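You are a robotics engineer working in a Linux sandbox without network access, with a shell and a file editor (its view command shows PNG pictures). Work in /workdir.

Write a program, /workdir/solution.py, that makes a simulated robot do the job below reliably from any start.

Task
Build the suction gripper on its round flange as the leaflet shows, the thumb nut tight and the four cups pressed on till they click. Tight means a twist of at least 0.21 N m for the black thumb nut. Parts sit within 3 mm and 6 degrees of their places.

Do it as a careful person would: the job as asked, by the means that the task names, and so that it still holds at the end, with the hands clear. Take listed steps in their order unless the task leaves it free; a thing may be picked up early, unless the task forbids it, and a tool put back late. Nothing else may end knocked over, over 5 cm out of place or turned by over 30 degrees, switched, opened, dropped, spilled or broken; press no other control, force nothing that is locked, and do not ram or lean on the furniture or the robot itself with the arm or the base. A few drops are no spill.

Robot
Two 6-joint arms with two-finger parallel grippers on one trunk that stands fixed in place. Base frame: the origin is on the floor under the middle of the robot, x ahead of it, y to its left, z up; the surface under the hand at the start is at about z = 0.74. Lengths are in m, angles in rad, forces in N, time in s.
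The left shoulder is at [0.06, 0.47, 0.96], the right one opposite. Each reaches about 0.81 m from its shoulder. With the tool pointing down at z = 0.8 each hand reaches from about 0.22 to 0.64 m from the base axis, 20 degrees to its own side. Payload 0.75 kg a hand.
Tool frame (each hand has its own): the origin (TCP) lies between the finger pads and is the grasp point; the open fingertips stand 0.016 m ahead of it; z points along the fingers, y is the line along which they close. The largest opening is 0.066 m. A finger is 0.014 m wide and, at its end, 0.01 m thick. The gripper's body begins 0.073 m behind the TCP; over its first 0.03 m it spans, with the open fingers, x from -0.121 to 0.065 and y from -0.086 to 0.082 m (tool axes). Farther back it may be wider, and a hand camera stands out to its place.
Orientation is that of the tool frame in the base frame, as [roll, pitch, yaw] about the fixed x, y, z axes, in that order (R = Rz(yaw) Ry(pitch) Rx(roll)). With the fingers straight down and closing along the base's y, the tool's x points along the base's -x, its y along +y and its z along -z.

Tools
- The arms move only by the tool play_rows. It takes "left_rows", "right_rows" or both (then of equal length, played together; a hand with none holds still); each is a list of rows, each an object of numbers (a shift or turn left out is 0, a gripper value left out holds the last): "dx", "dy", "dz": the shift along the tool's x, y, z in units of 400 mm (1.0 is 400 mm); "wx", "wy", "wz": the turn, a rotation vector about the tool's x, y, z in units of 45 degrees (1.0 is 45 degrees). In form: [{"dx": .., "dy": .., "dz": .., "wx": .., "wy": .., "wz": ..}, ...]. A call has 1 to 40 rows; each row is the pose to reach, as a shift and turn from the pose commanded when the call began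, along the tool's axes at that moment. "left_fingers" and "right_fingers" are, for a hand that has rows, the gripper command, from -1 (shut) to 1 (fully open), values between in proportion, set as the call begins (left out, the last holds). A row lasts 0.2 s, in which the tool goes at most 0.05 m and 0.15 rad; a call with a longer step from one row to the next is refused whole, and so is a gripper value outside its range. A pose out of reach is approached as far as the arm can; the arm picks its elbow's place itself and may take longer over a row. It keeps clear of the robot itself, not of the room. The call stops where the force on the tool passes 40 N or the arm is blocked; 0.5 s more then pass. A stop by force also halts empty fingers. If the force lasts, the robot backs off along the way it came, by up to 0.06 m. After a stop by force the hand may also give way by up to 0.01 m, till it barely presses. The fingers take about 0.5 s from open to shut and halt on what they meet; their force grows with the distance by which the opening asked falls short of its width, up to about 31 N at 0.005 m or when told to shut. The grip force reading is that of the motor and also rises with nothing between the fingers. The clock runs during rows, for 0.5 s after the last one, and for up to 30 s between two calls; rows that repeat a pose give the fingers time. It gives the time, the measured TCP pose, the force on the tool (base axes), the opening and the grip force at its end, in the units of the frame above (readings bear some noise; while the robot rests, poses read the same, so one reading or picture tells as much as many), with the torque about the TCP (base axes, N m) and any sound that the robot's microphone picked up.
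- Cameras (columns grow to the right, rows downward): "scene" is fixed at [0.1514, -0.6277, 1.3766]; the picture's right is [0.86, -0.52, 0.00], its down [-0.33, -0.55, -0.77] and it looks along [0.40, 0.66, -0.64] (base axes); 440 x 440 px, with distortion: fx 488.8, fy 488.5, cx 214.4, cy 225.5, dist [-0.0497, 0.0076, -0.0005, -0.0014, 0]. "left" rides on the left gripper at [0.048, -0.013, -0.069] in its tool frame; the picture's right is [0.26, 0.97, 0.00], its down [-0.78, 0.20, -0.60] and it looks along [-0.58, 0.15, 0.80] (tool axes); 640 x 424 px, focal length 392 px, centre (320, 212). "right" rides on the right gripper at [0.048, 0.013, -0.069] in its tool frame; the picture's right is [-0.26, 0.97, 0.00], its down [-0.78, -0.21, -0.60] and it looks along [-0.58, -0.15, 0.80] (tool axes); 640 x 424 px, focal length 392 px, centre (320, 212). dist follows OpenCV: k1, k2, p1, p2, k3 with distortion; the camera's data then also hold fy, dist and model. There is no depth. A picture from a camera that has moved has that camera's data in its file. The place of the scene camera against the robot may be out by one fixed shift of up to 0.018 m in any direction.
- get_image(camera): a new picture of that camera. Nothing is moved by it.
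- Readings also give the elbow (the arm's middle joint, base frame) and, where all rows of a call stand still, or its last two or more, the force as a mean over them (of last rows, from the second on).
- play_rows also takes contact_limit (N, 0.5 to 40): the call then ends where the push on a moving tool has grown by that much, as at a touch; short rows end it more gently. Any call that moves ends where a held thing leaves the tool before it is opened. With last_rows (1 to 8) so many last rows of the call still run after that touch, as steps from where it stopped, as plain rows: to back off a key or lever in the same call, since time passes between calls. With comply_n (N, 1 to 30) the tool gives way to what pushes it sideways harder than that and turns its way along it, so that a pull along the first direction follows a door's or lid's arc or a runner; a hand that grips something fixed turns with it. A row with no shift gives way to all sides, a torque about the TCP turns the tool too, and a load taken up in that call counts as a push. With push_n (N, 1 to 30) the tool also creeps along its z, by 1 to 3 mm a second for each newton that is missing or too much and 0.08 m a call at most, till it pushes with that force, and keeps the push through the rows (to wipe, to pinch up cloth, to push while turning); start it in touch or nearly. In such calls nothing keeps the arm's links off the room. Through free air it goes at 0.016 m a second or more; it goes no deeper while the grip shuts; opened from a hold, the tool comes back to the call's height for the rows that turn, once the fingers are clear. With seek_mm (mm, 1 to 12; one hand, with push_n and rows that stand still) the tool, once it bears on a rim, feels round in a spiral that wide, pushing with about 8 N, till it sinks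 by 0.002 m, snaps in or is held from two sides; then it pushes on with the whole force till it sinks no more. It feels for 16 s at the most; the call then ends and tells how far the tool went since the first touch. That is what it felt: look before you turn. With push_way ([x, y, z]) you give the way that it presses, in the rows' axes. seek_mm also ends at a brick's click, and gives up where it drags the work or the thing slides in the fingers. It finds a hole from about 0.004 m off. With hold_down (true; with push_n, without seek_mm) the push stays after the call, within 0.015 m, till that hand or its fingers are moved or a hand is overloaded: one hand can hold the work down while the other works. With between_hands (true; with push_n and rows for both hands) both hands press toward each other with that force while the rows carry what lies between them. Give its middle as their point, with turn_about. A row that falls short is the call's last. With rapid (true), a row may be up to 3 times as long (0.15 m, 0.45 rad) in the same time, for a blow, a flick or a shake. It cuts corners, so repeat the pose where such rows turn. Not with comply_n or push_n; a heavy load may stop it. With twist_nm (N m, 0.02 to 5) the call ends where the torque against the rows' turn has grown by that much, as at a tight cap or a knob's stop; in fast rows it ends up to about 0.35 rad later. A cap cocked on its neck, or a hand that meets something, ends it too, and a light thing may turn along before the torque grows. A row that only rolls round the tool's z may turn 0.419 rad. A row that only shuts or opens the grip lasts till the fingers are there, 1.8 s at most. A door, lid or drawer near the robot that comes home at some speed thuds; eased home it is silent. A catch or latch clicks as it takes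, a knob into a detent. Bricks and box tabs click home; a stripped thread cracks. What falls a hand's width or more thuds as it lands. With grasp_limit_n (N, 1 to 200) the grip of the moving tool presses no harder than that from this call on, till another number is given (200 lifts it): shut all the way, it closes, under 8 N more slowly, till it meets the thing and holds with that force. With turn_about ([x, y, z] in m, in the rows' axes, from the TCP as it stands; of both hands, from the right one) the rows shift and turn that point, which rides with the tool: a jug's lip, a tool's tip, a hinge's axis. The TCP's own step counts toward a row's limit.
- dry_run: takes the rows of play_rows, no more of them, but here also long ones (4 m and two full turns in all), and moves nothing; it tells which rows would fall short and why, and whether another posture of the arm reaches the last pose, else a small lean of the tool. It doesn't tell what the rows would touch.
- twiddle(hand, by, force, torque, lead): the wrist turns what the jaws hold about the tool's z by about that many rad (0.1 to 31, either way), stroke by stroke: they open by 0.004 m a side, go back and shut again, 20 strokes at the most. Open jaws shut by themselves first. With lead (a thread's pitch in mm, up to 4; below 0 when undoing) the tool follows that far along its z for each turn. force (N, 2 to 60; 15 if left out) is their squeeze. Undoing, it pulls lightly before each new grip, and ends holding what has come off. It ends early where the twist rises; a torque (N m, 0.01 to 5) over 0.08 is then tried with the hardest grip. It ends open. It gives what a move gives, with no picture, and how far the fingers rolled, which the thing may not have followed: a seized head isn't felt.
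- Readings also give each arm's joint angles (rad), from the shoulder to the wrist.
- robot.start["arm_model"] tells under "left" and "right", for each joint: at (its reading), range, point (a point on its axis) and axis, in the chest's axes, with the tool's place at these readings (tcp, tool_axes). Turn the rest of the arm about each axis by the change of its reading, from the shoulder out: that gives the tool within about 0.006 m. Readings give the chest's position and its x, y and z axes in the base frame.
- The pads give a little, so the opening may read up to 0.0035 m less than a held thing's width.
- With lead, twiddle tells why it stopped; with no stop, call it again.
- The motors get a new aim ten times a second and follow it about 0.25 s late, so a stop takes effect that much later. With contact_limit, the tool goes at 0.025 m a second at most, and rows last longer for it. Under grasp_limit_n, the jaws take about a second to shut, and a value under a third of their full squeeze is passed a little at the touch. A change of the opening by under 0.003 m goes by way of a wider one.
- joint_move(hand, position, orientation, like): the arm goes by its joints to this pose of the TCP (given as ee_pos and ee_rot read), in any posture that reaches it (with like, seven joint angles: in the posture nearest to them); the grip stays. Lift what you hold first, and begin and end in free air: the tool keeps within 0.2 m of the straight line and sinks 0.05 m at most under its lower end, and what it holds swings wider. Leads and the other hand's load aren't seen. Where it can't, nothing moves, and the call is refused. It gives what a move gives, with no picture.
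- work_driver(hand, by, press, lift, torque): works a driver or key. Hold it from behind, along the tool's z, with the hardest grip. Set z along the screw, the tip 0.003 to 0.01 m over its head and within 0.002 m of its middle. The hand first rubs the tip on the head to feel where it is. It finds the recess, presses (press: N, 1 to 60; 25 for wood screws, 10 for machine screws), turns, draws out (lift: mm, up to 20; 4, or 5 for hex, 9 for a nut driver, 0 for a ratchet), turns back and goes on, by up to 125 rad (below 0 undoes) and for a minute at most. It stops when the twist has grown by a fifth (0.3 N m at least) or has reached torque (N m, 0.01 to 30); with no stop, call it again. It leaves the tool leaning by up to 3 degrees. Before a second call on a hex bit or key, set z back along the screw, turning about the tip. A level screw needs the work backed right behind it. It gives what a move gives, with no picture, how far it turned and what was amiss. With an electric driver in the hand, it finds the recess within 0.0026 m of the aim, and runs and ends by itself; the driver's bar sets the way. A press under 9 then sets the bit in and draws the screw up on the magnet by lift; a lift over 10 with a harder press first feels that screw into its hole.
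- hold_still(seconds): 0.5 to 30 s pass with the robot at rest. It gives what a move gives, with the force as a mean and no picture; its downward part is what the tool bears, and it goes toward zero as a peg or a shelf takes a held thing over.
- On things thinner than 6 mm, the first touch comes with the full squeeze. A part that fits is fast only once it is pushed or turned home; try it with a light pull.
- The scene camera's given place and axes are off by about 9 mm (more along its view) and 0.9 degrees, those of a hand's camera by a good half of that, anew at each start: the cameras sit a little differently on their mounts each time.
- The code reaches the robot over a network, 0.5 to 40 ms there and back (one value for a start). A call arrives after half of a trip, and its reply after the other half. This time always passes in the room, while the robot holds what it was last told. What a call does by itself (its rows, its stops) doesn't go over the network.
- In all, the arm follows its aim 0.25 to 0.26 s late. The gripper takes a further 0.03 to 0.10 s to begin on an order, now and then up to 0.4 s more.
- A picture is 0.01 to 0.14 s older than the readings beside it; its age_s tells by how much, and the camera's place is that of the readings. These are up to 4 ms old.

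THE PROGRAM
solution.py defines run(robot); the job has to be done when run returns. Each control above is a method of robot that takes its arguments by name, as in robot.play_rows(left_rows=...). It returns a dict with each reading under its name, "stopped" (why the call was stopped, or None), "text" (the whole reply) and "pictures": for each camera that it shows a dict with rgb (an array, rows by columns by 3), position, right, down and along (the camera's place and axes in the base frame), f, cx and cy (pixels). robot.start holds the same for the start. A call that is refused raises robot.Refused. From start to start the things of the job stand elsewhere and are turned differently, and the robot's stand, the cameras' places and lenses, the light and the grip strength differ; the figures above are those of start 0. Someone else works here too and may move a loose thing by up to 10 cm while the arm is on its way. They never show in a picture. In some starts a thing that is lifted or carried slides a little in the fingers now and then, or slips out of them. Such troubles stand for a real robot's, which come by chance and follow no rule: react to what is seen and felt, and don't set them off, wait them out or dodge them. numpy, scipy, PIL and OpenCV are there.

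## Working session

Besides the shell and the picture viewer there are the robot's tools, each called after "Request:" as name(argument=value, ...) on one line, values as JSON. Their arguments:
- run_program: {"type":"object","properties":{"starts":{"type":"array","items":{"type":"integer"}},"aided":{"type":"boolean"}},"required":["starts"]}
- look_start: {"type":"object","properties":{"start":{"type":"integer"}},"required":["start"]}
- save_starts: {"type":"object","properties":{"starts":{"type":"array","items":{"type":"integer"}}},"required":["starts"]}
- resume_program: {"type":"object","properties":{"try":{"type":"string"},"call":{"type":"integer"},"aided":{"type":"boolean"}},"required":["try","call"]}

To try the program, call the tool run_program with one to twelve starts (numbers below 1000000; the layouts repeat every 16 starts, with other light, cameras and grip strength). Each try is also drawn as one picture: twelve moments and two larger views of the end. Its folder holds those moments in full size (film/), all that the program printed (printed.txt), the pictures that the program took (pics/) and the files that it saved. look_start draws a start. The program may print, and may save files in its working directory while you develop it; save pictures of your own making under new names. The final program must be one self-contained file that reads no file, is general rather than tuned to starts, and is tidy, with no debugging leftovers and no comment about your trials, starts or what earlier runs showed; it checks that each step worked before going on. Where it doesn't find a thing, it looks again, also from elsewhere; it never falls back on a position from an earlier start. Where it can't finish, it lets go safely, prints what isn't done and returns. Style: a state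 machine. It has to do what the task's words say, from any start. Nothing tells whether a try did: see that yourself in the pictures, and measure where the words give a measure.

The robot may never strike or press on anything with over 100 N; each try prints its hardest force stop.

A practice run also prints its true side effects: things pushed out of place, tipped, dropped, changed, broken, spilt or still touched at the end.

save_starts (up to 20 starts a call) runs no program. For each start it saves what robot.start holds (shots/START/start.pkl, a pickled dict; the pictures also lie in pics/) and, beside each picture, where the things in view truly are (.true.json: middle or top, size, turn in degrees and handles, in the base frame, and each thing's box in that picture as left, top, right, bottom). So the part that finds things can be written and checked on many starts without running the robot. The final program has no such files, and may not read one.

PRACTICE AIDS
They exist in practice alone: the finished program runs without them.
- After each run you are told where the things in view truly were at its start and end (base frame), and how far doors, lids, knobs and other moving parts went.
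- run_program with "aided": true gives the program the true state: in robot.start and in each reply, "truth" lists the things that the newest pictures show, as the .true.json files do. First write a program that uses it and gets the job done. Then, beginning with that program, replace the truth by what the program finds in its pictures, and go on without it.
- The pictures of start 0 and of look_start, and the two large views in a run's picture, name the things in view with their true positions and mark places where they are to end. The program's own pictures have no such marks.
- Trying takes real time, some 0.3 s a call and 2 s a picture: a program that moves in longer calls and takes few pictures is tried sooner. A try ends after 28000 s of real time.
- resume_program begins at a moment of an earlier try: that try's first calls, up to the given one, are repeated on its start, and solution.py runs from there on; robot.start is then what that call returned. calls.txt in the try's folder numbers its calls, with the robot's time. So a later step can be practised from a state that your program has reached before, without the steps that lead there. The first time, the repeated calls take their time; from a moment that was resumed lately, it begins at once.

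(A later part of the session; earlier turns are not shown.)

```bash
cd /workdir; cat src/b_shapes.py src/c_view.py
```

```text
# ---------------------------------------------------------------- shapes


def ring(x, y, z, r, spacing=2.0):
    """Points and tangents of a level circle."""
    n = max(14, int(2 * math.pi * r / spacing))
    a = (np.arange(n) + 0.5) * 2 * math.pi / n
    return np.c_[x + r * np.cos(a), y + r * np.sin(a), z + 0 * a, -np.sin(a), np.cos(a), 0 * a]


def line(a, b, spacing=2.5):
    """Points and tangents of a straight edge."""
    a, b = np.array(a, float), np.array(b, float)
    n = max(2, int(norm(b - a) / spacing))
    u = (np.arange(n)[:, None] + 0.5) / n
    return np.c_[a + (b - a) * u, np.tile(unit(b - a), (n, 1))]


def outline(x0, x1, y0, y1, z, spacing=2.5):
    c = [(x0, y0, z), (x1, y0, z), (x1, y1, z), (x0, y1, z)]
    return np.vstack([line(c[i - 1], c[i], spacing) for i in range(4)])


def uprights(x0, x1, y0, y1, z0, z1):
    return np.vstack([line((x, y, z0), (x, y, z1)) for x in (x0, x1) for y in (y0, y1)])


class Shape:
    """A solid of boxes (x0, x1, y0, y1, z0, z1) and cones (x, y, r0, r1, z0, z1), and its edges."""

    def __init__(self, edges, boxes=(), cones=(), period=0.0, bore=np.zeros((0, 6))):
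        self.edges = np.vstack(edges)
        self.bore = bore        # an edge at the bottom of a funnel in its top
        self.boxes = np.array(boxes, float).reshape(-1, 6)
        self.cones = np.array(cones, float).reshape(-1, 6)
        self.period = period    # the turn after which it looks the same; 0 if it is round
        skins = [np.vstack([outline(*b[:4], z, 5)[:, :3] for z in b[4:]]) for b in self.boxes]
        skins += [np.vstack([ring(x, y, z0, r0)[:, :3], ring(x, y, z1, r1)[:, :3]])
                  for x, y, r0, r1, z0, z1 in self.cones]
        self.flanks = np.array([(x, y, r0 + (r1 - r0) * (z - z0) / (z1 - z0), z, (r1 - r0) / (z1 - z0))
                                for x, y, r0, r1, z0, z1 in self.cones if z1 - z0 > 4.5
                                for z in np.arange(z0 + 0.8, z1 - 0.5, 1.5)]).reshape(-1, 5).T
        self.skins = skins
        self.skin = np.vstack(skins)
        self.height = self.skin[:, 2].max()
        self.radius = norm(self.skin[:, :2], axis=1).max()
        self.middle = np.array([0, 0, self.height / 2])
        self.size = math.hypot(self.radius, self.height / 2)

    def contours(self, eye):
        """The fixed edges and the silhouette lines of the cones that the eye sees."""
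        x, y, r, z, slope = self.flanks
        ex, ey = eye[0] - x, eye[1] - y
        cosine = (r + slope * (eye[2] - z)) / (np.hypot(ex, ey) + 1e-9)
        angles = np.arctan2(ey, ex) + np.array([[-1], [1]]) * np.arccos(np.minimum(np.maximum(cosine, -1), 1))
        c, s = np.cos(angles), np.sin(angles)
        flanks = np.stack([x + r * c, y + r * s, z + 0 * c, slope * c, slope * s, 1 + 0 * c], -1)
        edges = np.concatenate([self.edges, *flanks[:, np.abs(cosine) < 1]])
        return np.concatenate([edges[~self.hides(edges[:, :3], eye)],
                               self.bore[unit(eye - self.bore[:, :3])[:, 2] > 0.6]])

    def hides(self, points, eye, skin=0.06):
        """Which points this solid hides from the eye."""
        p = points.T
        d = eye[:, None] - p + 1e-9
        hidden = np.zeros(len(points), bool)
        if len(self.boxes):
            t0, t1 = (self.boxes[:, ::2, None] + skin - p) / d, (self.boxes[:, 1::2, None] - skin - p) / d
            near, far = np.minimum(t0, t1).max(1), np.maximum(t0, t1).min(1)
            hidden |= (np.maximum(near, 0) < np.minimum(far, 1)).any(0)
        if len(self.cones):
            x, y, r0, r1, z0, z1 = self.cones.T[:, :, None]
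            t0, t1 = (z0 + skin - p[2]) / d[2], (z1 - skin - p[2]) / d[2]
            near, far = np.maximum(np.minimum(t0, t1), 0), np.minimum(np.maximum(t0, t1), 1)
            slope = (r1 - r0) / (z1 - z0)
            x, y, r, dr = p[0] - x, p[1] - y, r0 - skin + slope * (p[2] - z0), slope * d[2]
            a, b, c = d[0] ** 2 + d[1] ** 2 - dr ** 2, x * d[0] + y * d[1] - r * dr, x * x + y * y - r * r
            t = np.array([near, far, np.minimum(np.maximum(-b / (a + 1e-9), near), far)])
            hidden |= ((near < far) & (((a * t + 2 * b) * t + c).min(0) < 0)).any(0)
        return hidden

    def distance(self, points, skip=0):
        """Roughly how far the points are from the solid, leaving out its first few boxes."""
        p = np.ascontiguousarray(points.T)
        low, high = self.boxes[skip:, ::2, None], self.boxes[skip:, 1::2, None]
        to_boxes = (np.maximum(np.maximum(low - p, p - high), 0) ** 2).sum(1)
        x, y, r0, r1, z0, z1 = self.cones.T[:, :, None]
        z = np.minimum(np.maximum(p[2], z0), z1)
        out = np.sqrt((p[0] - x) ** 2 + (p[1] - y) ** 2) - r0 - (r1 - r0) / (z1 - z0) * (z - z0)
        return np.sqrt(np.vstack([to_boxes, np.maximum(out, 0) ** 2 + (p[2] - z) ** 2]).min(0))


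HOLE_X = 27.0       # the pins stand this far to either side of the stud
BLOCK_TOP = 42.0
STUD_TOP = 74.0
BARBS = [(x, y) for x in (-55.0, 55.0) for y in (-34.0, 34.0)]
BOARD_PEGS = [(x, 30.0) for x in (-75.0, -25.0, 25.0, 75.0)]

SHAPES = {
    "flange": Shape(
        [ring(0, 0, 9.6, 51.7, 3.5), outline(-38, 38, -19.9, 19.9, BLOCK_TOP), uprights(-38, 38, -19.9, 19.9, 12, 40)]
        + [ring(x, 0, BLOCK_TOP, 4.2, 1.3) for x in (-HOLE_X, HOLE_X)]
        + [ring(x, y, 11.2, 4.85) for x in (-20, 20) for y in (-36, 36)],
        boxes=[(-38, 38, -19.9, 19.9, 9.6, BLOCK_TOP)],
        cones=[(0, 0, 51.7, 51.7, 0, 9.6), (0, 0, 3.7, 3.7, BLOCK_TOP, STUD_TOP)], period=math.pi),
    "pin": Shape([ring(0, 0, 30, 2.85, 1), ring(0, 0, 29, 3.95, 1.2), ring(0, 0, 1, 3.95), ring(0, 0, 0, 2.85)],
                 cones=[(0, 0, 2.85, 3.95, 0, 1), (0, 0, 3.95, 3.95, 1, 29), (0, 0, 3.95, 2.85, 29, 30)]),
    "gasket": Shape(
        [outline(-37.8, 37.8, -16.8, 16.8, 3.9)] + [ring(x, 0, 3.9, 4.75, 1.5) for x in (-HOLE_X, 0, HOLE_X)],
        boxes=[(-37.8, 37.8, -16.8, 16.8, 0, 3.9)], period=math.pi),
    "frame": Shape(
        [line((-45, y, 11.3), (45, y, 11.3)) for y in (-15.9, 15.9)]
        + [line((s * 64.8, -45.7, 11.3), (s * 64.8, 45.7, 11.3)) for s in (-1, 1)]
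        + [line((s * 45, t * 16, 11.3), (s * 45, t * 45.7, 11.3)) for s in (-1, 1) for t in (-1, 1)]
        + [line((s * 45, t * 45.7, 11.3), (s * 64.8, t * 45.7, 11.3)) for s in (-1, 1) for t in (-1, 1)]
        + [ring(x, 0, 11.3, 4.5, 1.3) for x in (-HOLE_X, 0, HOLE_X)]
        + [ring(x, y, 35.3, 3.4) for x, y in BARBS],
        boxes=[(-45, 45, -15.9, 15.9, 0, 11.3), (-64.8, -45, -45.7, 45.7, 0, 11.3), (45, 64.8, -45.7, 45.7, 0, 11.3)],
        cones=[c for x, y in BARBS for c in ((x, y, 6.05, 6.05, 17, 24.9), (x, y, 3.4, 3.4, 24.9, 35.3),
                                             (x, y, 7.5, 7.5, 12.6, 17))], period=math.pi),
    "washer": Shape([ring(0, 0, 4, 12, 1.5), ring(0, 0, 4, 4.1, 1.2)], cones=[(0, 0, 12, 12, 0, 4)]),
    "nut": Shape([ring(0, 0, 15, 15.7), ring(0, 0, 3.5, 15.7), ring(0, 0, 0, 8.3), ring(0, 0, 15, 4, 1.2),
                  ring(0, 0, 0, 4, 1.2)], cones=[(0, 0, 15.7, 15.7, 3.5, 15), (0, 0, 8.3, 8.3, 0, 3.5)]),
    "cup": Shape([ring(0, 0, 27.4, 16.6), ring(0, 0, 15.5, 14.2), ring(0, 0, 0, 8.35)],
                 cones=[(0, 0, 8.35, 8.35, 0, 12.5), (0, 0, 8.35, 14.2, 12.5, 15.5),
                        (0, 0, 14.2, 7.7, 15.5, 19.3), (0, 0, 7.7, 16.6, 19.3, 27.4)],
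                 bore=ring(0, 0, 20.15, 2.9, 0.8)),
    "board": Shape(
        [outline(-100, 100, -60, 60, 8, 4), outline(-90, -0.2, -45, -21, 17.8, 4), outline(46, 57.7, -52, -15, 17.8, 4)]
        + [ring(x, -33, 17.8, 4.5) for x in (-70, -25)],
        boxes=[(-100, 100, -60, 60, 0, 8), (-90, -0.2, -45, -21, 8, 17.8), (46, 57.7, -52, -15, 8, 17.8)],
        cones=[(x, y, 3.5, 3.5, 8, 17.8) for x, y in BOARD_PEGS], period=2 * math.pi),
    "rest": Shape([outline(-21.9, 21.9, -19.8, 19.8, 13.8), uprights(-21.9, 21.9, -19.8, 19.8, 0, 13.8)],
                  boxes=[(-21.9, 21.9, -19.8, 19.8, 0, 13.8)], period=math.pi),
}


@dataclass
class Kind:
    """How things of one kind show in a picture, and how they may lie."""
    count: int
    colour: str
    level: float        # the height of the coloured patch
    area: float         # and its size
    tips: tuple = ()    # the angles (degrees) by which one may lie tipped, besides upright
    clear: float = 0.7          # the support beyond which no other pose need be tried
    off_colour: float = 0.3     # what an edge counts that lacks the colour


KINDS = {
    "board": Kind(1, "wood", 8, 24000),
    "flange": Kind(1, "metal", 14, 9500),
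    "frame": Kind(1, "blue", 9, 7200, (12, 25, 90, 180), 0.55, 0.6),
    "gasket": Kind(1, "red", 5, 2500, (15, 30, 45, 65, 85)),
    "cup": Kind(4, "orange", 19, 1050, (70, 180, 35, 110, 145)),
    "rest": Kind(1, "wood", 9, 2200, (), 0.6),
    "nut": Kind(1, "black", 9, 1000, (90, 180, 20, 45), 0.55, 0.7),
    "washer": Kind(1, "metal", 3, 450, (20, 45, 70)),
    "pin": Kind(2, "metal", 29.5, 55, (90, 65), 0.5, 0.8),
}


@dataclass(eq=False)
class Thing:
    kind: str
    pose: np.ndarray
    tipped: bool = False
    riders: list = field(default_factory=list)      # the parts mounted on it

    @property
    def shape(self):
        return SHAPES[self.kind]

    @property
    def middle(self):
        return apply(self.pose, self.shape.middle)

    @property
    def skin(self):
        return apply(self.pose, self.shape.skin)

    @property
    def group(self):
        return [self] + self.riders

    def distance(self, points, skip=0):
        return self.shape.distance(apply(inv(self.pose), points), skip)

    def put(self, T):
        """Gives the thing a new pose; its riders go along."""
        motion = T @ inv(self.pose)
        for thing in self.riders:
            thing.pose = motion @ thing.pose
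        self.pose = T


# One finger in the tool frame, with y counted from its pad: its corners and its sharpest edges.
TIP = np.array([0.0, 0.0, 16.2])    # the middle between the fingertips
FINGER = np.array([(-1.6, 0, 16.2), (8.3, 0, 16.2), (8.3, 2, 16.2), (-1.6, 2, 16.2), (14.3, 15.3, -14),
                   (-28.4, 7.4, -58), (8.3, 7.4, -58), (23, 34.7, -58), (-28.4, 34.7, -58)])
FINGER_EDGES = np.vstack([line((-2.3, 0.15, 14.2), (-18.29, 4.6, -30), 1.5), line((0, 0, 16.24), (7, 0, 16.24), 0.6),
                          line((8.87, 3.33, 13), (14.25, 15.25, -14), 1.2)])


def both_fingers(points, opening):
    """Points of one finger (with or without tangents), placed on either finger."""
    placed = points.copy()
    placed[:, 1] += opening / 2
    return placed, placed * np.array([1, -1, 1, 1, -1, 1])[:points.shape[1]]

# ---------------------------------------------------------------- pictures and edge fitting


TABLE = 740.0
CELL = 2.0      # the chart is a picture of the table from above, with columns along x and rows along y
CHART_FROM, CHART_SIZE = np.array([120.0, -620.0]), (370, 620)
CHART_X, CHART_Y = (CHART_FROM[k] + CELL * np.arange(CHART_SIZE[k]) for k in (0, 1))
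MAT = np.array([0.81, 1.0, 0.85])   # the colour of the mat against a grey that is as light


def hue(rgb):
    return np.log(rgb[..., ::2] / rgb[..., 1:2])


@dataclass
class Match:
    """Model points, the picture edges found for them, and those edges' normals."""
    points: np.ndarray
    found: np.ndarray
    normals: np.ndarray
    tried: int


class View:
    """One picture of a hand camera, with the joint readings at which it was taken."""

    def __init__(self, picture, side, joints, opening):
        self.side, self.joints, self.opening = side, joints, opening
        self.rgb = np.ascontiguousarray(picture["rgb"])
        self.f = picture["f"]
        self.centre = np.array([picture["cx"], picture["cy"]]) - 0.5
        self.size = np.array(self.rgb.shape[1::-1])
        self.camera = np.eye(4)
        self.tool = np.eye(4)
        self.blind = np.zeros(self.rgb.shape[:2], bool)
        self.slip = np.zeros(6)     # what the camera's pose differs by from the arm's model
        self.white = np.ones(3)     # what the camera reads for a grey as light as the mat
        self.smooth = cv2.GaussianBlur(np.sqrt(self.rgb.astype(np.float32) + 8) * 22, (0, 0), 0.7)
        self._flow, self._colours = {}, {}

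    def cover_fingers(self):
        cover = np.zeros(self.blind.shape, np.uint8)
        for corners in both_fingers(FINGER, self.opening):
            hull = cv2.convexHull(np.rint(self.project(apply(self.tool, corners))).astype(np.int32))
            cv2.fillConvexPoly(cover, hull, 1)
        self.blind = cv2.dilate(cover, np.ones((7, 7), np.uint8)) > 0

    def cover(self, things):
        self.blind = self.blind | self.silhouettes(things, 4)
        self._flow, self._colours = {}, {}

    def sample(self):
        """The colours of some pixels all over the picture."""
        return cv2.blur(self.rgb, (5, 5))[::6, ::6][~self.blind[::6, ::6]] + 1.0

    def balance(self, white):
        """Refines that guess of the white by the mat, if enough of it is in view."""
        pixels = self.sample()
        mat = pixels[(norm(hue(pixels) - hue(white * MAT), axis=1) < 0.12) & (pixels[:, 1] > 0.35 * white[1])]
        self.white, self._colours = np.median(mat, 0) / MAT if len(mat) > 600 else white, {}

    def coloured(self, name):
        if not self._colours:
            levels = self.rgb / self.white.astype(np.float32)
            levels = np.where(self.rgb > 247, np.maximum.reduce(cv2.split(levels))[..., None], levels)  # overexposed
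            r, g, b = cv2.split(cv2.GaussianBlur(levels, (0, 0), 1.0))
            grey = (np.abs(r - g) < 0.1 * g + 0.02) & (np.abs(b - g) < 0.13 * g + 0.02)
            self._colours = {
                "mat": (g > 1.11 * r) & (g > 1.05 * b),
                "orange": (r > 1.24 * g) & (b < (0.4 + 0.12 * g) * g) & (r > 0.4),
                "red": (r > 1.75 * g) & (b > 0.6 * g) & (r > 0.35),
                "blue": (b > 1.3 * g) & (b > 1.7 * r) & (b > 0.25),
                "wood": (r > 1.1 * g) & (r < 1.7 * g) & (b > 0.47 * g) & (b < 0.85 * g),
                "black": grey & (g < 0.72),
                "metal": grey & (g > 0.5)}
        return self._colours[name] & ~self.blind

    def tint(self, colour):
        """2 on or next to that colour, 0 behind the fingers, 1 elsewhere."""
        if ("tint", colour) not in self._colours:
            grown = cv2.dilate(self.coloured(colour).astype(np.uint8), np.ones((7, 7), np.uint8))
            self._colours["tint", colour] = (grown + 1) * ~self.blind
        return self._colours["tint", colour]

    @property
    def eye(self):
        return self.camera[:3, 3]

    def pixels(self, local):
        return self.centre + self.f * local[..., :2] / np.maximum(local[..., 2:], 1.0)

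    def project(self, points):
        return self.pixels(apply(inv(self.camera), points))

    def rays(self, uv):
        uv = np.asarray(uv, float)
        return np.concatenate([(uv - self.centre) / self.f, np.ones_like(uv[..., :1])], -1) @ self.camera[:3, :3].T

    def on_level(self, uv, z):
        """Where the rays through the pixels meet the level z."""
        d = self.rays(uv)
        return self.eye + d * (z - self.eye[2]) / np.minimum(d[..., 2:], -1e-3)

    def at(self, image, uv):
        ij = np.minimum(np.maximum(uv + 0.5, 0), self.size - 1).astype(int)
        return image[ij[..., 1], ij[..., 0]]

    def shows(self, uv, margin=3):
        """Which pixels are in the picture and not behind a finger."""
        return ((uv > margin) & (uv < self.size - 1 - margin)).all(-1) & ~self.at(self.blind, uv)

    def flow(self, blur):
        """Edge directions as complex numbers of twice the angle; their size is 1 on clear edges."""
        if blur not in self._flow:
            gx = cv2.Sobel(self.smooth, cv2.CV_32F, 1, 0) / 8
            gy = cv2.Sobel(self.smooth, cv2.CV_32F, 0, 1) / 8
            xx, xy, yy = (cv2.GaussianBlur(a.sum(2), (0, 0), blur) for a in (gx * gx, gx * gy, gy * gy))
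            self._flow[blur] = ((xx - yy + 2j * xy) / (xx + yy + 16 / blur) * ~self.blind).astype(np.complex64)
        return self._flow[blur]

    def trace(self, edges, T):
        """Pixels and picture normals of edge points that are given in the frame T."""
        local = inv(self.camera) @ T
        uv = self.pixels(apply(local, edges[:, :3]))
        along = unit(self.pixels(apply(local, edges[:, :3] + 0.1 * edges[:, 3:])) - uv)
        return uv, along[:, ::-1] * (-1, 1)

    def facing(self, thing, others=()):
        """The edge points of the thing that neither it nor the others hide."""
        edges = thing.shape.contours(apply(inv(thing.pose), self.eye))
        for other in self.in_front(thing, others):
            into = inv(other.pose)
            edges = edges[~other.shape.hides(apply(into @ thing.pose, edges[:, :3]), apply(into, self.eye))]
        return edges[apply(inv(self.camera) @ thing.pose, edges[:, :3])[:, 2] > 30]

    def in_front(self, thing, others):
        """Those of the others that may hide some of the thing."""
        things = [thing] + [other for other in others if other is not thing]
        rays = np.array([t.middle for t in things]) - self.eye
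        spread = np.array([t.shape.size for t in things]) / norm(rays, axis=1)
        overlap = norm(unit(rays) - unit(rays[0]), axis=1) < 1.1 * (spread + spread[0])
        return [other for other, near in zip(things[1:], overlap[1:]) if near]

    def match(self, edges, T, reach):
        """Looks across each edge, up to reach pixels, for the nearest clear step in colour."""
        uv, normals = self.trace(edges, T)
        seen = self.shows(uv)
        edges, uv, normals = edges[seen], uv[seen], normals[seen]
        if not len(uv):
            return Match(edges[:, :3], uv, normals, 0)
        steps = np.arange(-reach - 1, reach + 1.01, 0.5)
        grid = (uv[:, None] + normals[:, None] * steps[:, None]).astype(np.float32)
        along = (normals[:, None, ::-1] * (-1, 1)).astype(np.float32)
        profile = sum(cv2.remap(self.smooth, grid + k * along, None, cv2.INTER_LINEAR,
                                borderMode=cv2.BORDER_REPLICATE) for k in (-1, 0, 1)) / 3
        slope, steps = norm(profile[:, 2:] - profile[:, :-2], axis=2), steps[1:-1]
        peak = slope[:, 1:-1] * ((slope[:, 1:-1] >= slope[:, 2:]) & (slope[:, 1:-1] >= slope[:, :-2]))
        best = (np.minimum(peak, 25 + 0.1 * peak) * np.exp(-1.4 * (steps[1:-1] / reach) ** 2)).argmax(1)
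        k = np.arange(len(best))
        a, b, c = slope[k, best], slope[k, best + 1], slope[k, best + 2]
        offset = steps[best + 1] + 0.5 * np.clip(0.5 * (a - c) / (a - 2 * b + c - 1e-9), -0.5, 0.5)
        found = uv + normals * offset[:, None]
        good = (peak[k, best] > 4.5) & self.shows(found)
        return Match(edges[good, :3], found[good], normals[good], len(uv))

    def misfit(self, match, T):
        """The pixel errors of a match, and their derivatives by a nudge of T."""
        arms = match.points @ T[:3, :3].T
        local = apply(inv(self.camera), arms + T[:3, 3])
        errors = ((self.pixels(local) - match.found) * match.normals).sum(1)
        depth = local[:, 2:]
        slope = self.f / depth * np.c_[match.normals, -(match.normals * local[:, :2]).sum(1, keepdims=True) / depth]
        slope = slope @ self.camera[:3, :3].T
        return errors, np.c_[slope, np.cross(arms, slope)]

    def equations(self, match, T, scale):
        """Robust normal equations of a match for a nudge of T."""
        errors, J = self.misfit(match, T)
        weights = 1 / (1 + (errors / scale) ** 2) / (1 + scale ** 2)
        return J.T @ (J * weights[:, None]), J.T @ (weights * errors)

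    def best_shift(self, edges, T, reach):
        """The score and the pixel shift at which the edges best line up with the picture."""
        uv, normals = self.trace(edges, T)
        near = (np.abs(uv - self.centre) < self.size / 2 + reach / 2).all(1)
        if near.sum() < 8:
            return 0.0, np.zeros(2)
        every = 1 + near.sum() // 250
        uv, normals = uv[near][::every], normals[near][::every]
        stride = 1 if reach <= 12 else 2
        steps = np.arange(-reach, reach + 1, stride)
        pad = 2 * reach + 2
        flow = np.pad(self.flow(float(stride)), pad)
        ij = np.rint(uv).astype(int) + pad
        turn = ((normals[:, 0] - 1j * normals[:, 1]) ** 2).astype(np.complex64)
        scores = np.einsum("k,kij->ij", turn, flow[ij[:, 1, None, None] + steps[:, None],
                                                   ij[:, 0, None, None] + steps]).real
        scores *= 1 - 0.08 * (steps[:, None] ** 2 + steps ** 2) / reach ** 2
        i, j = np.unravel_index(scores.argmax(), scores.shape)
        return float(scores[i, j]) * every, np.array([steps[j], steps[i]], float)

    def support(self, thing, others, offsets, blur):
        """For each offset of the thing: how many of its edge points the picture bears out, and how many it shows."""
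        edges = self.facing(thing, others)
        if not len(edges):
            return np.zeros((2, len(offsets)))
        edges = edges[::1 + len(edges) * len(offsets) // 12000]
        normals = self.trace(edges, thing.pose)[1]
        points = apply(inv(self.camera) @ thing.pose, edges[:, :3]).T.astype(np.float32)
        x, y, z = points[:, None] + (offsets @ self.camera[:3, :3]).T.astype(np.float32)[:, :, None]
        z = np.maximum(z, 1) / np.float32(self.f)
        u, v = x / z + np.float32(self.centre[0]), y / z + np.float32(self.centre[1])
        flow = cv2.remap(self.flow(blur).view(np.float32).reshape(*self.blind.shape, 2), u, v, cv2.INTER_NEAREST)
        tint = cv2.remap(self.tint(KINDS[thing.kind].colour), u, v, cv2.INTER_NEAREST)
        weights = np.array([0, KINDS[thing.kind].off_colour, 1], np.float32)[tint]
        turn = (normals[:, 0] + 1j * normals[:, 1]) ** 2
        return ((flow[..., 0] * weights) @ turn.real + (flow[..., 1] * weights) @ turn.imag), (tint > 0).sum(1)

    def sees(self, thing):
        local = apply(inv(self.camera) @ thing.pose, thing.shape.skin[::5])
        return bool((self.shows(self.pixels(local)) & (local[:, 2] > 30) & (local[:, 2] < 520)).any())

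    def silhouettes(self, things, margin):
        cover = np.zeros(self.blind.shape, np.uint8)
        for thing in filter(self.sees, things):
            for skin in thing.shape.skins:
                uv = np.clip(self.project(apply(thing.pose, skin)), -3000, 3000)
                cv2.fillConvexPoly(cover, cv2.convexHull(np.rint(uv).astype(np.int32)), 1)
        return cv2.dilate(cover, np.ones((2 * margin + 1,) * 2, np.uint8)) > 0

    def from_above(self, image, z):
        """The image laid out on the chart of the table, as if all in it were at the level z."""
        to_camera = inv(self.camera)[:3] @ np.array([[CELL, 0, CHART_FROM[0]], [0, CELL, CHART_FROM[1]],
                                                     [0, 0, z], [0, 0, 1]])
        lens = np.array([[self.f, 0, self.centre[0]], [0, self.f, self.centre[1]], [0, 0, 1]])
        columns, rows = (np.arange(count, dtype=np.float32) for count in CHART_SIZE)
        a, b, c = to_camera[2].astype(np.float32)
        depth = a * columns + b * rows[:, None] + c
        laid = cv2.warpPerspective(image.astype(np.float32), lens @ to_camera, CHART_SIZE,
                                   flags=cv2.INTER_LINEAR | cv2.WARP_INVERSE_MAP)
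        return laid * (np.maximum(np.minimum(2.6 - depth / 200, 1), 0) * (depth > 30))[..., None]

    def blobs(self, kind):
        """Middle pixels of the patches in full view that have the colour and size of that kind of thing."""
        looks = KINDS[kind]
        _, labels, stats, middles = cv2.connectedComponentsWithStats(self.coloured(looks.colour).astype(np.uint8))
        for k in np.flatnonzero(stats[1:, 4] > 20) + 1:
            a, b, c = self.on_level(middles[k] + [(0, 0), (1, 0), (0, 1)], TABLE + looks.level)
            if 0.6 < stats[k, 4] * norm(np.cross(b - a, c - a)) / looks.area < 1.7 and norm(a - self.eye) < 450:
                patch = (labels == k).astype(np.uint8)
                rim = np.argwhere(cv2.dilate(patch, np.ones((9, 9), np.uint8)) > patch)[:, ::-1]
                if self.shows(rim, 0).all() and self.at(self.coloured("mat"), rim).mean() > 0.25:
                    yield middles[k]
```

```bash
cd /workdir; cat src/a_math.py src/f_arm.py; cat dev/core.py dev/wrap.py dev/wrap_drop.py
```

```text
"""Builds the suction gripper: pins, gasket, frame, washer, thumb nut, four cups.

Lengths are in mm and angles in rad; poses are 4x4 matrices in the base frame.
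The hand cameras find the parts by fitting their edges. The same fits calibrate
the arms, whose readings are off by several degrees. A state machine (Job) then
mounts one part after the other and checks each by sight and by feel.
"""
import math
from collections import Counter
from contextlib import contextmanager
from dataclasses import dataclass, field, replace
from itertools import product

import cv2
import numpy as np

# ---------------------------------------------------------------- poses

UP = np.array([0.0, 0.0, 1.0])
DOWN = np.diag([-1.0, 1.0, -1.0])   # fingers straight down, camera towards -x
deg = math.radians
norm = np.linalg.norm


def rot_x(a):
    c, s = math.cos(a), math.sin(a)
    return np.array([[1, 0, 0], [0, c, -s], [0, s, c]])


def rot_y(a):
    c, s = math.cos(a), math.sin(a)
    return np.array([[c, 0, s], [0, 1, 0], [-s, 0, c]])


def rot_z(a):
    c, s = math.cos(a), math.sin(a)
    return np.array([[c, -s, 0], [s, c, 0], [0, 0, 1]])


def rot(vector):
    return cv2.Rodrigues(np.asarray(vector, float))[0]


def rotvec(R):
    v = np.array([R[2, 1] - R[1, 2], R[0, 2] - R[2, 0], R[1, 0] - R[0, 1]]) / 2
    angle = math.atan2(norm(v), (np.trace(R) - 1) / 2)
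    if angle > 3:
        return cv2.Rodrigues(np.ascontiguousarray(R))[0].ravel()
    return v / np.sinc(angle / math.pi)


def pose(R=None, p=(0, 0, 0)):
    T = np.eye(4)
    if R is not None:
        T[:3, :3] = R
    T[:3, 3] = p
    return T


def inv(T):
    return pose(T[:3, :3].T, -T[:3, :3].T @ T[:3, 3])


def apply(T, points):
    return np.asarray(points) @ T[:3, :3].T + T[:3, 3]


def shifted(T, by):
    return pose(T[:3, :3], T[:3, 3] + by)


def nudged(T, twist):
    """T shifted by twist[:3] and turned by twist[3:] about its origin, in the outer axes."""
    return pose(rot(twist[3:]) @ T[:3, :3], T[:3, 3] + twist[:3])


def gap(A, B):
    """The twist that nudges A to B."""
    return np.r_[B[:3, 3] - A[:3, 3], rotvec(B[:3, :3] @ A[:3, :3].T)]


def carry(a, b):
    """The matrix that turns a small twist about the point a into the same one about b."""
    A = np.eye(6)
    A[:3, 3:] = -np.cross(np.eye(3), b - a)
    return A


def unit(v):
    return v / (norm(v, axis=-1, keepdims=True) + 1e-12)


def wrap(a, period=2 * math.pi):
    return (a + period / 2) % period - period / 2


def heading(v):
    return math.atan2(v[1], v[0])


def lean_of(T):
    """The angle between the z of T and the vertical."""
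    return math.acos(np.clip(T[2, 2], -1, 1))


def turn_onto(a, b):
    """The least rotation that takes the unit vector a to b."""
    axis = np.cross(a, b)
    if norm(axis) < 1e-9:
        return np.eye(3) if a @ b > 0 else rot(unit(np.cross(a, [0.6, 0.8, 0.0])) * math.pi)
    return rot(unit(axis) * math.atan2(norm(axis), a @ b))


# ---------------------------------------------------------------- kinematics

SHOULDER = {"left": np.array([60.0, 470.0, 960.0]), "right": np.array([60.0, -470.0, 960.0])}
UPPER_ARM = np.array([59.6, 0.0, 300.0])
FOREARM = 300.0
WRIST_TO_TCP = 199.8
JOINT_LOW = np.array([-3.05, -1.81, 0.035, -3.05, -1.83, -3.05])
JOINT_HIGH = np.array([3.05, 1.22, 3.10, 3.05, 2.19, 3.05])


def forward(side, q):
    """The TCP pose for the six joint angles."""
    R = rot_z(q[0]) @ rot_y(q[1])
    p = SHOULDER[side] + R @ UPPER_ARM
    R = R @ rot_y(q[2])
    p = p + R[:, 2] * FOREARM
    R = R @ rot_z(q[3]) @ rot_y(q[4]) @ rot_z(q[5])
    return pose(R, p + R[:, 2] * WRIST_TO_TCP)


def inverse(side, T):
    """Joint angles with the elbow up and the wrist bent down; a far pose gives a straight arm."""
    w = T[:3, 3] - WRIST_TO_TCP * T[:3, 2] - SHOULDER[side]
    upper, crank = norm(UPPER_ARM), math.atan2(UPPER_ARM[0], UPPER_ARM[2])
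    bend = math.acos(np.clip((w @ w - upper ** 2 - FOREARM ** 2) / (2 * upper * FOREARM), -1, 1))
    waist = heading(w)
    shoulder = (math.atan2(math.hypot(w[0], w[1]), w[2]) - crank
                - math.atan2(FOREARM * math.sin(bend), upper + FOREARM * math.cos(bend)))
    M = (rot_z(waist) @ rot_y(shoulder + bend + crank)).T @ T[:3, :3]
    return np.array([waist, shoulder, bend + crank, math.atan2(M[1, 2], M[0, 2]),
                     math.acos(np.clip(M[2, 2], -1, 1)), math.atan2(M[2, 1], -M[2, 0])])


def read_pose(reply, side):
    roll, pitch, yaw = reply[side + "_ee_rot"]
    return pose(rot_z(yaw) @ rot_y(pitch) @ rot_x(roll), np.array(reply[side + "_ee_pos"]) * 1000)


# ---------------------------------------------------------------- arms

# Spread of an arm's errors: base shift, base tilt, joint zeros, camera shift, camera turn.
ERROR_SPREAD = np.r_[6, 5, 2, np.radians([0.35, 0.35, 1.2, 0.15, 0.15, 3.5, 2.5, 1.5]),
                     7, 5, 7, np.radians([0.6, 0.6, 0.7])]
# How far each joint's aim has to lead it when it turns back, stands and turns on; and the misses not worth a move.
LEADS = np.array([[-3.3, -46, -12, -3, -4.5, -3.3], [0, -23, -4, 0, 0, 0], [3.3, -4, 3, 3, 4, 3.3]]) / 1000
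NEAR_ENOUGH = np.array([1.2, 1.5, 1.5, 1, 1, 3]) / 1000
STIFFNESS = np.array([160, 230, 260, 50, 70, 20]) * 1000.0     # N mm a rad
WIDEST = 66.0
MOST_TWIST = 0.42   # N m
TOUCHING, PRESSING = 4.0, 8.0       # upward forces: one that is hardly the joints' friction, and one that surely isn't


class Arm:
    """One arm, moved in true coordinates by way of its calibration."""

    def __init__(self, robot, side):
        self.robot, self.side = robot, side
        self.reply = robot.start
        self.errors = np.zeros(len(ERROR_SPREAD))
        self.expected = self.errors.copy()              # what is known of them before any part is seen
        self.certainty = np.diag(ERROR_SPREAD ** -2)
        self.white = np.full(3, 130.0)
        self.aim = self.joints      # the joint angles last commanded, as far as they are known
        self.load = 0.0             # the weight in the hand, if it is worth mentioning
        self.clicked = False        # whether a click was heard while this arm was at work
        picture = robot.start["pictures"][side]
        u, _, v = np.linalg.svd(np.c_[picture["right"], picture["down"], picture["along"]])
        self.given_mount = inv(read_pose(robot.start, side)) @ pose(u @ v, np.array(picture["position"]) * 1000)

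    # calibration

    def base(self, errors):
        R, shoulder = rot(np.r_[errors[3:5], 0]), SHOULDER[self.side]
        return pose(R, shoulder + errors[:3] - R @ shoulder)

    def tool_at(self, joints, errors=None):
        errors = self.errors if errors is None else errors
        return self.base(errors) @ forward(self.side, joints + errors[5:11])

    def mount(self, errors=None):
        return nudged(self.given_mount, (self.errors if errors is None else errors)[11:])

    def sensitivity(self, joints):
        """How the camera's pose changes with each of the errors."""
        camera, steps = self.tool_at(joints) @ self.mount(), ERROR_SPREAD * 1e-3
        return np.array([gap(camera, self.tool_at(joints, e) @ self.mount(e))
                         for e in self.errors + np.diag(steps)]).T / steps

    def joints_for(self, T):
        return inverse(self.side, inv(self.base(self.errors)) @ T) - self.errors[5:11]

    def slopes(self, point):
        """For each joint, the twist that it gives the tool about that point of it."""
        q, at = self.joints, pose(None, point)
        return np.array([gap(self.tool_at(q) @ at, self.tool_at(q + step) @ at) for step in 1e-4 * np.eye(6)]).T * 1e4

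    def slack(self, T):
        """How far the pose keeps the joints from their limits and the arm from being straight."""
        q = self.joints_for(T)
        return min((q - JOINT_LOW).min(), (JOINT_HIGH - q).min(), q[2] - 0.3, q[4] - 0.15)

    def facing(self, p, lean=0.0, roll=0.0):
        """The pose at p that leans away from the shoulder; at roll 0 the camera is on the shoulder's side."""
        return pose(rot_z(heading(np.asarray(p) - SHOULDER[self.side])) @ rot_y(-lean) @ rot_z(roll) @ DOWN, p)

    # readings

    @property
    def joints(self):
        return inverse(self.side, read_pose(self.reply, self.side))

    @property
    def tool(self):
        return self.tool_at(self.joints)

    @property
    def opening(self):
        return self.reply[self.side + "_gripper_width"] * 1000

    @property
    def force(self):
        return np.array(self.reply[self.side + "_ft_force"])

    @property
    def torque(self):
        return np.array(self.reply[self.side + "_wrist_torque"])

    def listen(self, reply):
        self.clicked |= any(sound in reply["text"].partition("heard:")[2] for sound in ("snap", "click"))
        return reply

    # motion

    def play(self, path, opening=None, **options):
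        """Plays joint aims as rows. Returns False if a touch or a limit ended them early."""
        options = dict(options)
        if opening is not None:
            options[self.side + "_fingers"] = float(np.clip(2 * opening / WIDEST - 1, -1, 1))
        path = self.fill(path)
        while len(path):
            start, rows = inv(forward(self.side, self.aim)), []
            for q in path[:40]:
                step = start @ forward(self.side, q)
                turn = rotvec(step[:3, :3])
                if rows and norm(turn) > 2.7:
                    break
                rows.append(dict(zip(("dx", "dy", "dz", "wx", "wy", "wz"),
                                     np.r_[step[:3, 3] / 400, turn / deg(45)].tolist())))
            self.reply = self.listen(self.robot.play_rows(**{self.side + "_rows": rows}, **options))
            if self.reply["stopped"] or "is now the measured" in self.reply["text"]:
                self.aim = self.joints
                return False
            self.aim, path = np.array(path[len(rows) - 1]), path[len(rows):]
        return True

    def fill(self, path):
        """The path with further aims put in wherever a step is too long for one row."""
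        filled = [self.aim]
        for q in path:
            last = filled[-1]
            step = gap(forward(self.side, last), forward(self.side, q))
            count = math.ceil(max(norm(step[:3]) / 46, norm(step[3:]) / 0.14, 1))
            filled += [last + (q - last) * (k + 1) / count for k in range(count)]
        return filled[1:]

    def straight(self, start, end, pace=40.0):
        """Joint aims that take the TCP along a straight line, at most pace mm a row."""
        A, B = self.tool_at(start), self.tool_at(end)
        swing = rotvec(turn_onto(A[:3, 2], B[:3, 2]))
        turn = norm(swing) + abs(end[5] - start[5]) + abs(end[0] - start[0]) + abs(end[3] - start[3])
        rise = (start[1] - end[1]) / 0.03 if self.load else 0
        count = math.ceil(max(norm(B[:3, 3] - A[:3, 3]) / pace, turn / 0.13, rise, 1))
        path = []
        for u in np.arange(1, count + 1) / count:
            q = self.joints_for(pose(rot(swing * u) @ A[:3, :3], A[:3, 3] + (B[:3, 3] - A[:3, 3]) * u))
            path.append(np.r_[q[:5], start[5] + (end[5] - start[5]) * u])
        return path

    def follow(self, path, push=None, **options):
        """Takes the joints along the path, leading each by as much as its friction holds it back.

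        With a push (N) the shoulder bears down all the way, and the joints are braced for that much more force.
        """
        at, aims = self.joints, []
        brace = self.slopes(TIP)[2] * (self.load - (push or 0)) / STIFFNESS
        for q in path:
            way = (np.sign(q - at) * (np.abs(q - at) > NEAR_ENOUGH)).astype(int)
            at = np.where(way, q, at)
            if push is not None:
                way[1] = 1
            leads = LEADS[way + 1, range(6)]
            leads[1] *= norm(forward(self.side, at)[:2, 3] - SHOULDER[self.side][:2]) / 500
            aims.append(at + leads + brace)
        if not self.play(aims + aims[-1:], **options):
            return False
        if self.force[2] + self.load < (PRESSING if push is None else TOUCHING):
            miss = self.joints - at     # it tells that the commanded pose is not quite where it was thought to be
            self.aim = self.aim + 0.6 * np.clip(miss, -0.03, 0.03) * ((way != 0) | (np.abs(miss) > 0.003))
        return True

    def move(self, *poses, pace=40.0, **options):
        path = [self.joints]
        for T in poses:
            path += self.straight(path[-1], self.joints_for(T), min(pace, 25) if self.load else pace)
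        return self.heave(path[1:]) if self.load else self.follow(path[1:], **options)

    def heave(self, path):
        """Follows the path step by step and waits for the shoulder, which can only just raise a load."""
        for q in path:
            for _ in range(4):
                if not self.follow([q]):
                    return False
                log('      heave', ((self.joints - q) * 1000).round(), 'z %.0f' % self.tool[2, 3], 'lev %.0f' % leverage(self, self.tool))  # dev
                if self.joints[1] < q[1] + 0.018:
                    break
            else:
                return False
        return True

    def steer(self, T, point, push=None, swings=np.zeros((1, 6))):
        """Takes a point of the tool down to where it is in the pose T, and then through the swings about there.

        Only the shoulder and the wrist move: they alone can make small steps without turning back far.
        """
        weights, level = np.array([1, 1, 1, 30, 30, 30]), [0, 1, 3, 4, 5]
        J = self.slopes(point) * weights[:, None]
        miss = gap(self.tool @ pose(None, point), T @ pose(None, point)) * weights
        down = max((np.linalg.pinv(J[:, [1, 3, 4, 5]]) @ miss)[0], 0)
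        wrists = (miss - J[:, 1] * down + swings * weights)[:, level] @ np.linalg.pinv(J[level, 3:]).T
        return self.follow([self.joints + np.r_[0, down, 0, wrist] for wrist in wrists], push)

    def jump(self, T):
        """Goes to a pose in free air by the joints; after that the commanded pose is known exactly."""
        self.aim = self.joints_for(T)
        T = forward(self.side, self.aim)
        angles = [math.atan2(T[2, 1], T[2, 2]), -math.asin(T[2, 0]), math.atan2(T[1, 0], T[0, 0])]
        self.reply = self.robot.joint_move(hand=self.side, position=(T[:3, 3] / 1000).tolist(), orientation=angles,
                                           like=self.reply[self.side + "_joint angles"])

    def roll(self, angle, pace, push):
        """Rolls the hand clockwise while it pushes down. Returns the twist that was reached."""
        turns = np.linspace(0, angle, 1 + math.ceil(angle / pace))
        free = self.follow([self.joints + np.r_[np.zeros(5), turn] for turn in turns], push, twist_nm=MOST_TWIST)
        log('   roll', free, 'q5 %.2f' % self.joints[5], 'z %.1f' % self.tool[2, 3], state(self), tail(self))  # dev
        return self.torque[2] if free else MOST_TWIST

    def grip(self, opening, rows=4):
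        """Eases off whatever the tool presses on and sets the fingers."""
        self.follow([self.joints])
        self.follow([self.joints] * rows, opening=opening)

    def look(self):
        return self.view(self.listen(self.robot.get_image(camera=self.side))["pictures"][self.side])

    def view(self, picture):
        view = View(picture, self.side, self.joints, self.opening)
        self.place(view)
        view.balance(self.white)
        self.white = view.white
        return view

    def place(self, view):
        view.tool = self.tool_at(view.joints)
        view.camera = view.tool @ self.mount()
        view.cover_fingers()
        view.camera = nudged(view.camera, view.slip)

    def find_white(self, views):
        """Takes the commonest colour in the views for that of the mat."""
        pixels = np.vstack([view.sample() for view in views])
        pixels = pixels[pixels[:, 1] > 0.5 * np.median(pixels[:, 1])]
        hues = hue(pixels)
        commonest = max(hues[::50], key=lambda trial: (norm(hues - trial, axis=1) < 0.06).sum())
        self.white = np.median(pixels[norm(hues - commonest, axis=1) < 0.1], 0) / MAT
        for view in views:
            view.balance(self.white)

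    def find_mount(self, views):
        """Places the camera on the hand by the fully open fingers, which alone stay sharp in the mean picture."""
        mean = np.mean([view.rgb for view in views], 0).astype(np.uint8)
        view = View(dict(self.robot.start["pictures"][self.side], rgb=mean), self.side, self.joints, WIDEST)
        view.camera, tool = self.given_mount, np.eye(4)
        self.errors, self.certainty = np.zeros(len(ERROR_SPREAD)), np.diag(ERROR_SPREAD ** -2)
        fingers = both_fingers(FINGER_EDGES, WIDEST)
        edges = np.vstack(fingers)
        uv, normals = view.trace(edges, tool)
        shifts = np.repeat([view.best_shift(finger, tool, 60)[1] for finger in fingers], len(FINGER_EDGES), 0)
        match = Match(edges[:, :3], uv + shifts, normals, len(edges))
        prior = np.diag(ERROR_SPREAD[11:] ** -2)
        for reach in (60, 60, 12, 8, 5, 3, 2, 2):
            if reach < 60:
                match = view.match(edges, tool, reach)
            H, b = view.equations(match, tool, reach / 4)
            A = -carry(view.eye, np.zeros(3))
            self.errors[11:] -= np.linalg.solve(A.T @ H @ A + prior, A.T @ b + prior @ self.errors[11:])
            view.camera = self.mount()
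        self.expected = self.errors.copy()
        self.certainty[11:, 11:] += A.T @ H @ A

import glob,pickle,os
for _f in sorted(glob.glob('/workdir/src/[a-y]_*.py')): exec(compile(open(_f).read(),_f,'exec'),globals())
np.set_printoptions(precision=3,suppress=True,linewidth=170)
def kind_of(n):
    for k,w in(('flange','gripper flange'),('frame','cup frame'),('gasket','gasket'),('board','parts board'),('cup','suction cup'),('washer','thick washer'),('nut','thumb nut'),('pin','dowel'),('rest','rest block')):
        if w in n: return k
def true_things(tr):
    return [Thing(kind_of(t['name']),pose(rot_z(deg(t['yaw'])),[t['centre'][0]*1000,t['centre'][1]*1000,t['foot_top_z'][0]*1000])) for t in tr if kind_of(t['name'])]
def dots(im,uv,col=(255,0,255),sc=1,r=12):
    for u,v in uv:
        if abs(u)<3000 and abs(v)<3000: cv2.circle(im,(int(((u+.5)*sc-.5)*16),int(((v+.5)*sc-.5)*16)),r,col,-1,cv2.LINE_AA,4)
def tile(ims,cols=3,sc=1,out='/workdir/pics/a.png'):
    ims=list(ims)
    while len(ims)%cols: ims.append(0*ims[0])
    cv2.imwrite(out,cv2.resize(np.vstack([np.hstack(ims[i:i+cols]) for i in range(0,len(ims),cols)])[...,::-1],None,fx=sc,fy=sc,interpolation=cv2.INTER_AREA))
def old_views(run):
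    L=pickle.load(open(f'/workdir/runs/{run}/log.pkl','rb')); out=[]
    for tag,r,x in L:
        if tag.startswith('pic') and 'scene' not in tag:
            h=tag[4:]; out.append(View(r['pictures'][h],h,inverse(h,read_pose(x,h)),x[h+'_gripper_width']*1000)); out[-1].read=x
    return L,out
def camnom(h):
    s=1 if h=='left' else -1
    u,_,v=np.linalg.svd(np.array([[.2562*s,.9666,0],[-.7755,.2055*s,-.597],[-.577,.153*s,.802]]).T)
    return pose(u@v,[47.9,-12.9*s,-69.2])

RUNS={1:'007_start1',**{k:f'008_start{k}' for k in(16,19,21,22,23,26,27,28,29,30,31)}}
class Fake:
    def __init__(s,start): s.start=start
def survey_data(st):
    out,start=pickle.load(open(f'/workdir/runs/{RUNS[st]}/views.pkl','rb')); return out,start
def truth_of(st):
    d={}
    for f in glob.glob(f'/workdir/shots/{st%16}/pics/*.true.json'):
        import json; j=json.load(open(f))
        for t in (j if isinstance(j,list) else j['things']): d[t['name'],tuple(np.round(t['centre'],2))]=t
    return list(d.values())
def load_survey(st):
    out,start=survey_data(st); arms={h:Arm(Fake(start),h) for h in('left','right')}; V=[]
    for h,a in arms.items():
        W=[]
        for p,side,q,o in out:
            if side==h and o>60:
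                v=View(p,h,q,o); W.append(v)
        a.find_mount(W)
        for v in W: a.place(v)
        V+=W
    return arms,V

import time
MOST_CALLS=[1800,4500]
LOG=[None]
def log(*a):
    if LOG[0]: print(*a,file=LOG[0],flush=True)
class Counted:
    def __init__(s,robot,n=0): s.r,s.n,s.start,s.Refused=robot,n,robot.start,robot.Refused; s.f=open('replies.txt','w'); s.t=0; s.t0=time.time()
    def __getattr__(s,k):
        if k.startswith('__'): raise AttributeError(k)
        def call(**kw):
            if s.n>MOST_CALLS[0] or time.time()-s.t0>MOST_CALLS[1]: raise TimeoutError('dev guard')
            r=getattr(s.r,k)(**kw); s.n+=1; s.last=r; s.t=r.get('t',s.t)
            print('#',s.n,k,{a:(len(b) if a.endswith('rows') and isinstance(b,list) else b) for a,b in kw.items()},file=s.f)
            if k!='get_image': print('  ',' | '.join(l for l in r['text'].split('\n') if not any(w in l for w in('joint angles','elbow','chest','_ee_','wrist_torque','joints allow','mean force','grip_force')))[:700],file=s.f)
            s.f.flush(); return r
        return call
def checkpoint(robot,state,name=None):
    import copyreg,io
    class P(pickle.Pickler):
        def persistent_id(s,o): return 'robot' if o is robot else None
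    with open(f'ck_{name or robot.n}.pkl','wb') as f: P(f).dump((robot.n,state))
    log('checkpoint',name,robot.n)
def restore(robot,path):
    class U(pickle.Unpickler):
        def persistent_load(s,p): return robot
    n,state=U(open('/workdir/runs/'+path,'rb')).load()
    if robot is not None: robot.n=n
    return state
def _vstate(s): return {k:v for k,v in s.__dict__.items() if k not in('smooth','_flow','_colours')}
def _vset(s,d): s.__dict__.update(d); s._flow,s._colours={},{}; s.smooth=cv2.GaussianBlur(np.sqrt(s.rgb.astype(np.float32)+8)*22,(0,0),0.7)
View.__getstate__=_vstate; View.__setstate__=_vset
def overlay(v,things,sc=1):
    im=cv2.resize(v.rgb,None,fx=sc,fy=sc,interpolation=cv2.INTER_CUBIC) if sc!=1 else v.rgb.copy()
    for t in filter(v.sees,things): dots(im,v.project(apply(t.pose,v.facing(t,things)[:,:3])),sc=sc)
    return im
def guarded(fn):
    def run(robot):
        LOG[0]=open('log.txt','w')
        try: fn(Counted(robot))
        except Exception as e:
            import traceback; log(traceback.format_exc()); print("ERR",repr(e)[:200])
    return run
SURVEY=[(270,320,940,-15,30),(280,360,920,-20,-45),(380,230,960,5,-95),(470,310,900,-20,30),(420,120,920,-20,30),(500,40,930,25,105),(270,30,930,-15,-15)]
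def do_survey(robot):
    arms={h:Arm(robot,h) for h in('left','right')}; V=[a.view(robot.start['pictures'][h]) for h,a in arms.items()]
    for h,s in(('left',1),('right',-1)): arms[h].jump(arms[h].facing((300,s*400,1000)))
    for h,s in(('left',1),('right',-1)):
        a=arms[h]
        for x,y,z,l,r in SURVEY: a.move(a.facing((x,s*y,z),deg(l),deg(s*r))); V.append(a.look())
        a.move(a.facing((300,s*400,1000)))
    S=Scene(arms); S.study(V); return S,V
def at_tip(R,p): return pose(R,np.asarray(p,float)-R@TIP)
def down(yaw): return rot_z(yaw)@DOWN
def state(a): return 'F %s M %s w %.1f g %.0f'%(a.force.round(1),a.torque.round(2),a.opening,a.reply[a.side+'_grip_force'])
SNAPS=[]
def snap(a,things):
    v=a.look(); SNAPS.append((v,[Thing(t.kind,t.pose.copy()) for t in things])); pickle.dump(SNAPS,open('snaps.pkl','wb')); return v

def err(a,P,pt=TIP): return (rot_z(-a.joints[0])@(apply(a.tool,pt)-apply(P,pt))).round(1)
def tail(a): return ' | '.join(l for l in a.reply['text'].split('\n') if l and not l.startswith(('t:','left_','right_','chest','left joints','right joints','stops so')))[:300]
def keep(v,things):
    import copy
    w=copy.copy(v) if 0 else View.__new__(View); w.__dict__.update(_vstate(v)); n=len(SNAPS); SNAPS.append(0); log('     [snap %d]'%n)
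    os.makedirs('snaps',exist_ok=True); w.rgb=cv2.imencode('.jpg',w.rgb,[1,95])[1]; w.blind=np.packbits(w.blind)
    pickle.dump((w.__dict__,[(t.kind,t.pose.copy()) for t in things]),open('snaps/%d.pkl'%n,'wb'))
def load_snap(run,n):
    d,th=pickle.load(open(f'/workdir/runs/{run}/snaps/{n}.pkl','rb')); d['rgb']=cv2.imdecode(d['rgb'],1); d['blind']=np.unpackbits(d['blind']).reshape(424,640)>0
    v=View.__new__(View); _vset(v,d); return v,[Thing(k,T,lean_of(T)>.05) for k,T in th]
def desc(e):
    if e.cost==math.inf: return 'none'
    sl=math.degrees(math.acos(np.clip(-e.grasp.hold[2,2],-1,1))) if e.grasp else 0
    return '%s %-6s (%d,%d) cost %.1f take %.1f lean %d open %d slant %d -> %s'%(e.arm.side[0],e.thing.kind,*e.thing.middle[:2],e.cost,e.take.cost,math.degrees(math.pi-lean_of(e.take.tool)),e.take.opening-(e.grasp.width if e.grasp else 0),sl,'seat' if e.seat else ('shove ' if not e.grasp else 'drag ')+str(e.shift.round()) if e.shift is not None else '%s %d'%(e.spot.round(),math.degrees(lean_of(e.left))))

import gzip,copy
def _astate(s):
    d=dict(s.__dict__); d['robot']=None; d['reply']={k:v for k,v in s.reply.items() if k!='pictures'}; return d
Arm.__getstate__=_astate
DUMPS=[0]
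def dump(job):
    if not LOG[0] or LOG[0].name!='log.txt': return
    os.makedirs('jobs',exist_ok=True); r=job.robot; job.robot=None
    pickle.dump(job,gzip.open('jobs/%d.gz'%DUMPS[0],'wb',compresslevel=1)); job.robot=r; log('     [snap job %d]'%DUMPS[0]); DUMPS[0]+=1
def load_job(run,n):
    J=pickle.load(gzip.open(f'/workdir/runs/{run}/jobs/{n}.gz')); J.planner.__dict__.setdefault('tried',[]); J.scene.__dict__.setdefault('glaring',[]); return J
FORCE={}

def with_drops(job,kinds,rng):
    """dev: lets go of one part of each of these kinds at a random moment of its carry."""
    kinds=list(kinds); left=[None]; plain=Arm.play
    def play(arm,path,opening=None,**o):
        if job.hold is None or arm is not job.arm or job.thing.kind not in kinds: left[0]=None; return plain(arm,path,opening,**o)
        if left[0] is None: left[0]=int(rng.integers(4,60))
        path=list(path)
        if left[0]>=len(path): left[0]-=len(path); return plain(arm,path,opening,**o)
        k=left[0]; left[0]=None; kinds.remove(job.thing.kind)
        if k: plain(arm,path[:k],opening,**o)
        rest=(path[k:]+path[-1:]*3)[:3]
        log('  FORCED DROP',job.thing.kind,(arm.tool@job.hold)[:3,3].round())
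        plain(arm,rest,arm.opening+5); plain(arm,rest[-1:]*4,0); arm.aim=arm.joints
        return False
    Arm.play=play
def start_no(): return int(os.getcwd().split('start')[-1])
import sys,os; sys.path.insert(0,'/workdir/dev')
import core
@core.guarded
def run(robot): core.Job(robot).run()
import sys,os; sys.path.insert(0,'/workdir/dev')
import core, numpy as np
@core.guarded
def run(robot):
    n=core.start_no(); rng=np.random.default_rng(n); J=core.Job(robot)
    kinds=[['pin','washer','cup'],['pin','nut','frame'],['gasket','nut','cup'],['flange','washer','frame','pin']][n%4]
    core.with_drops(J,kinds,rng); J.run()
```

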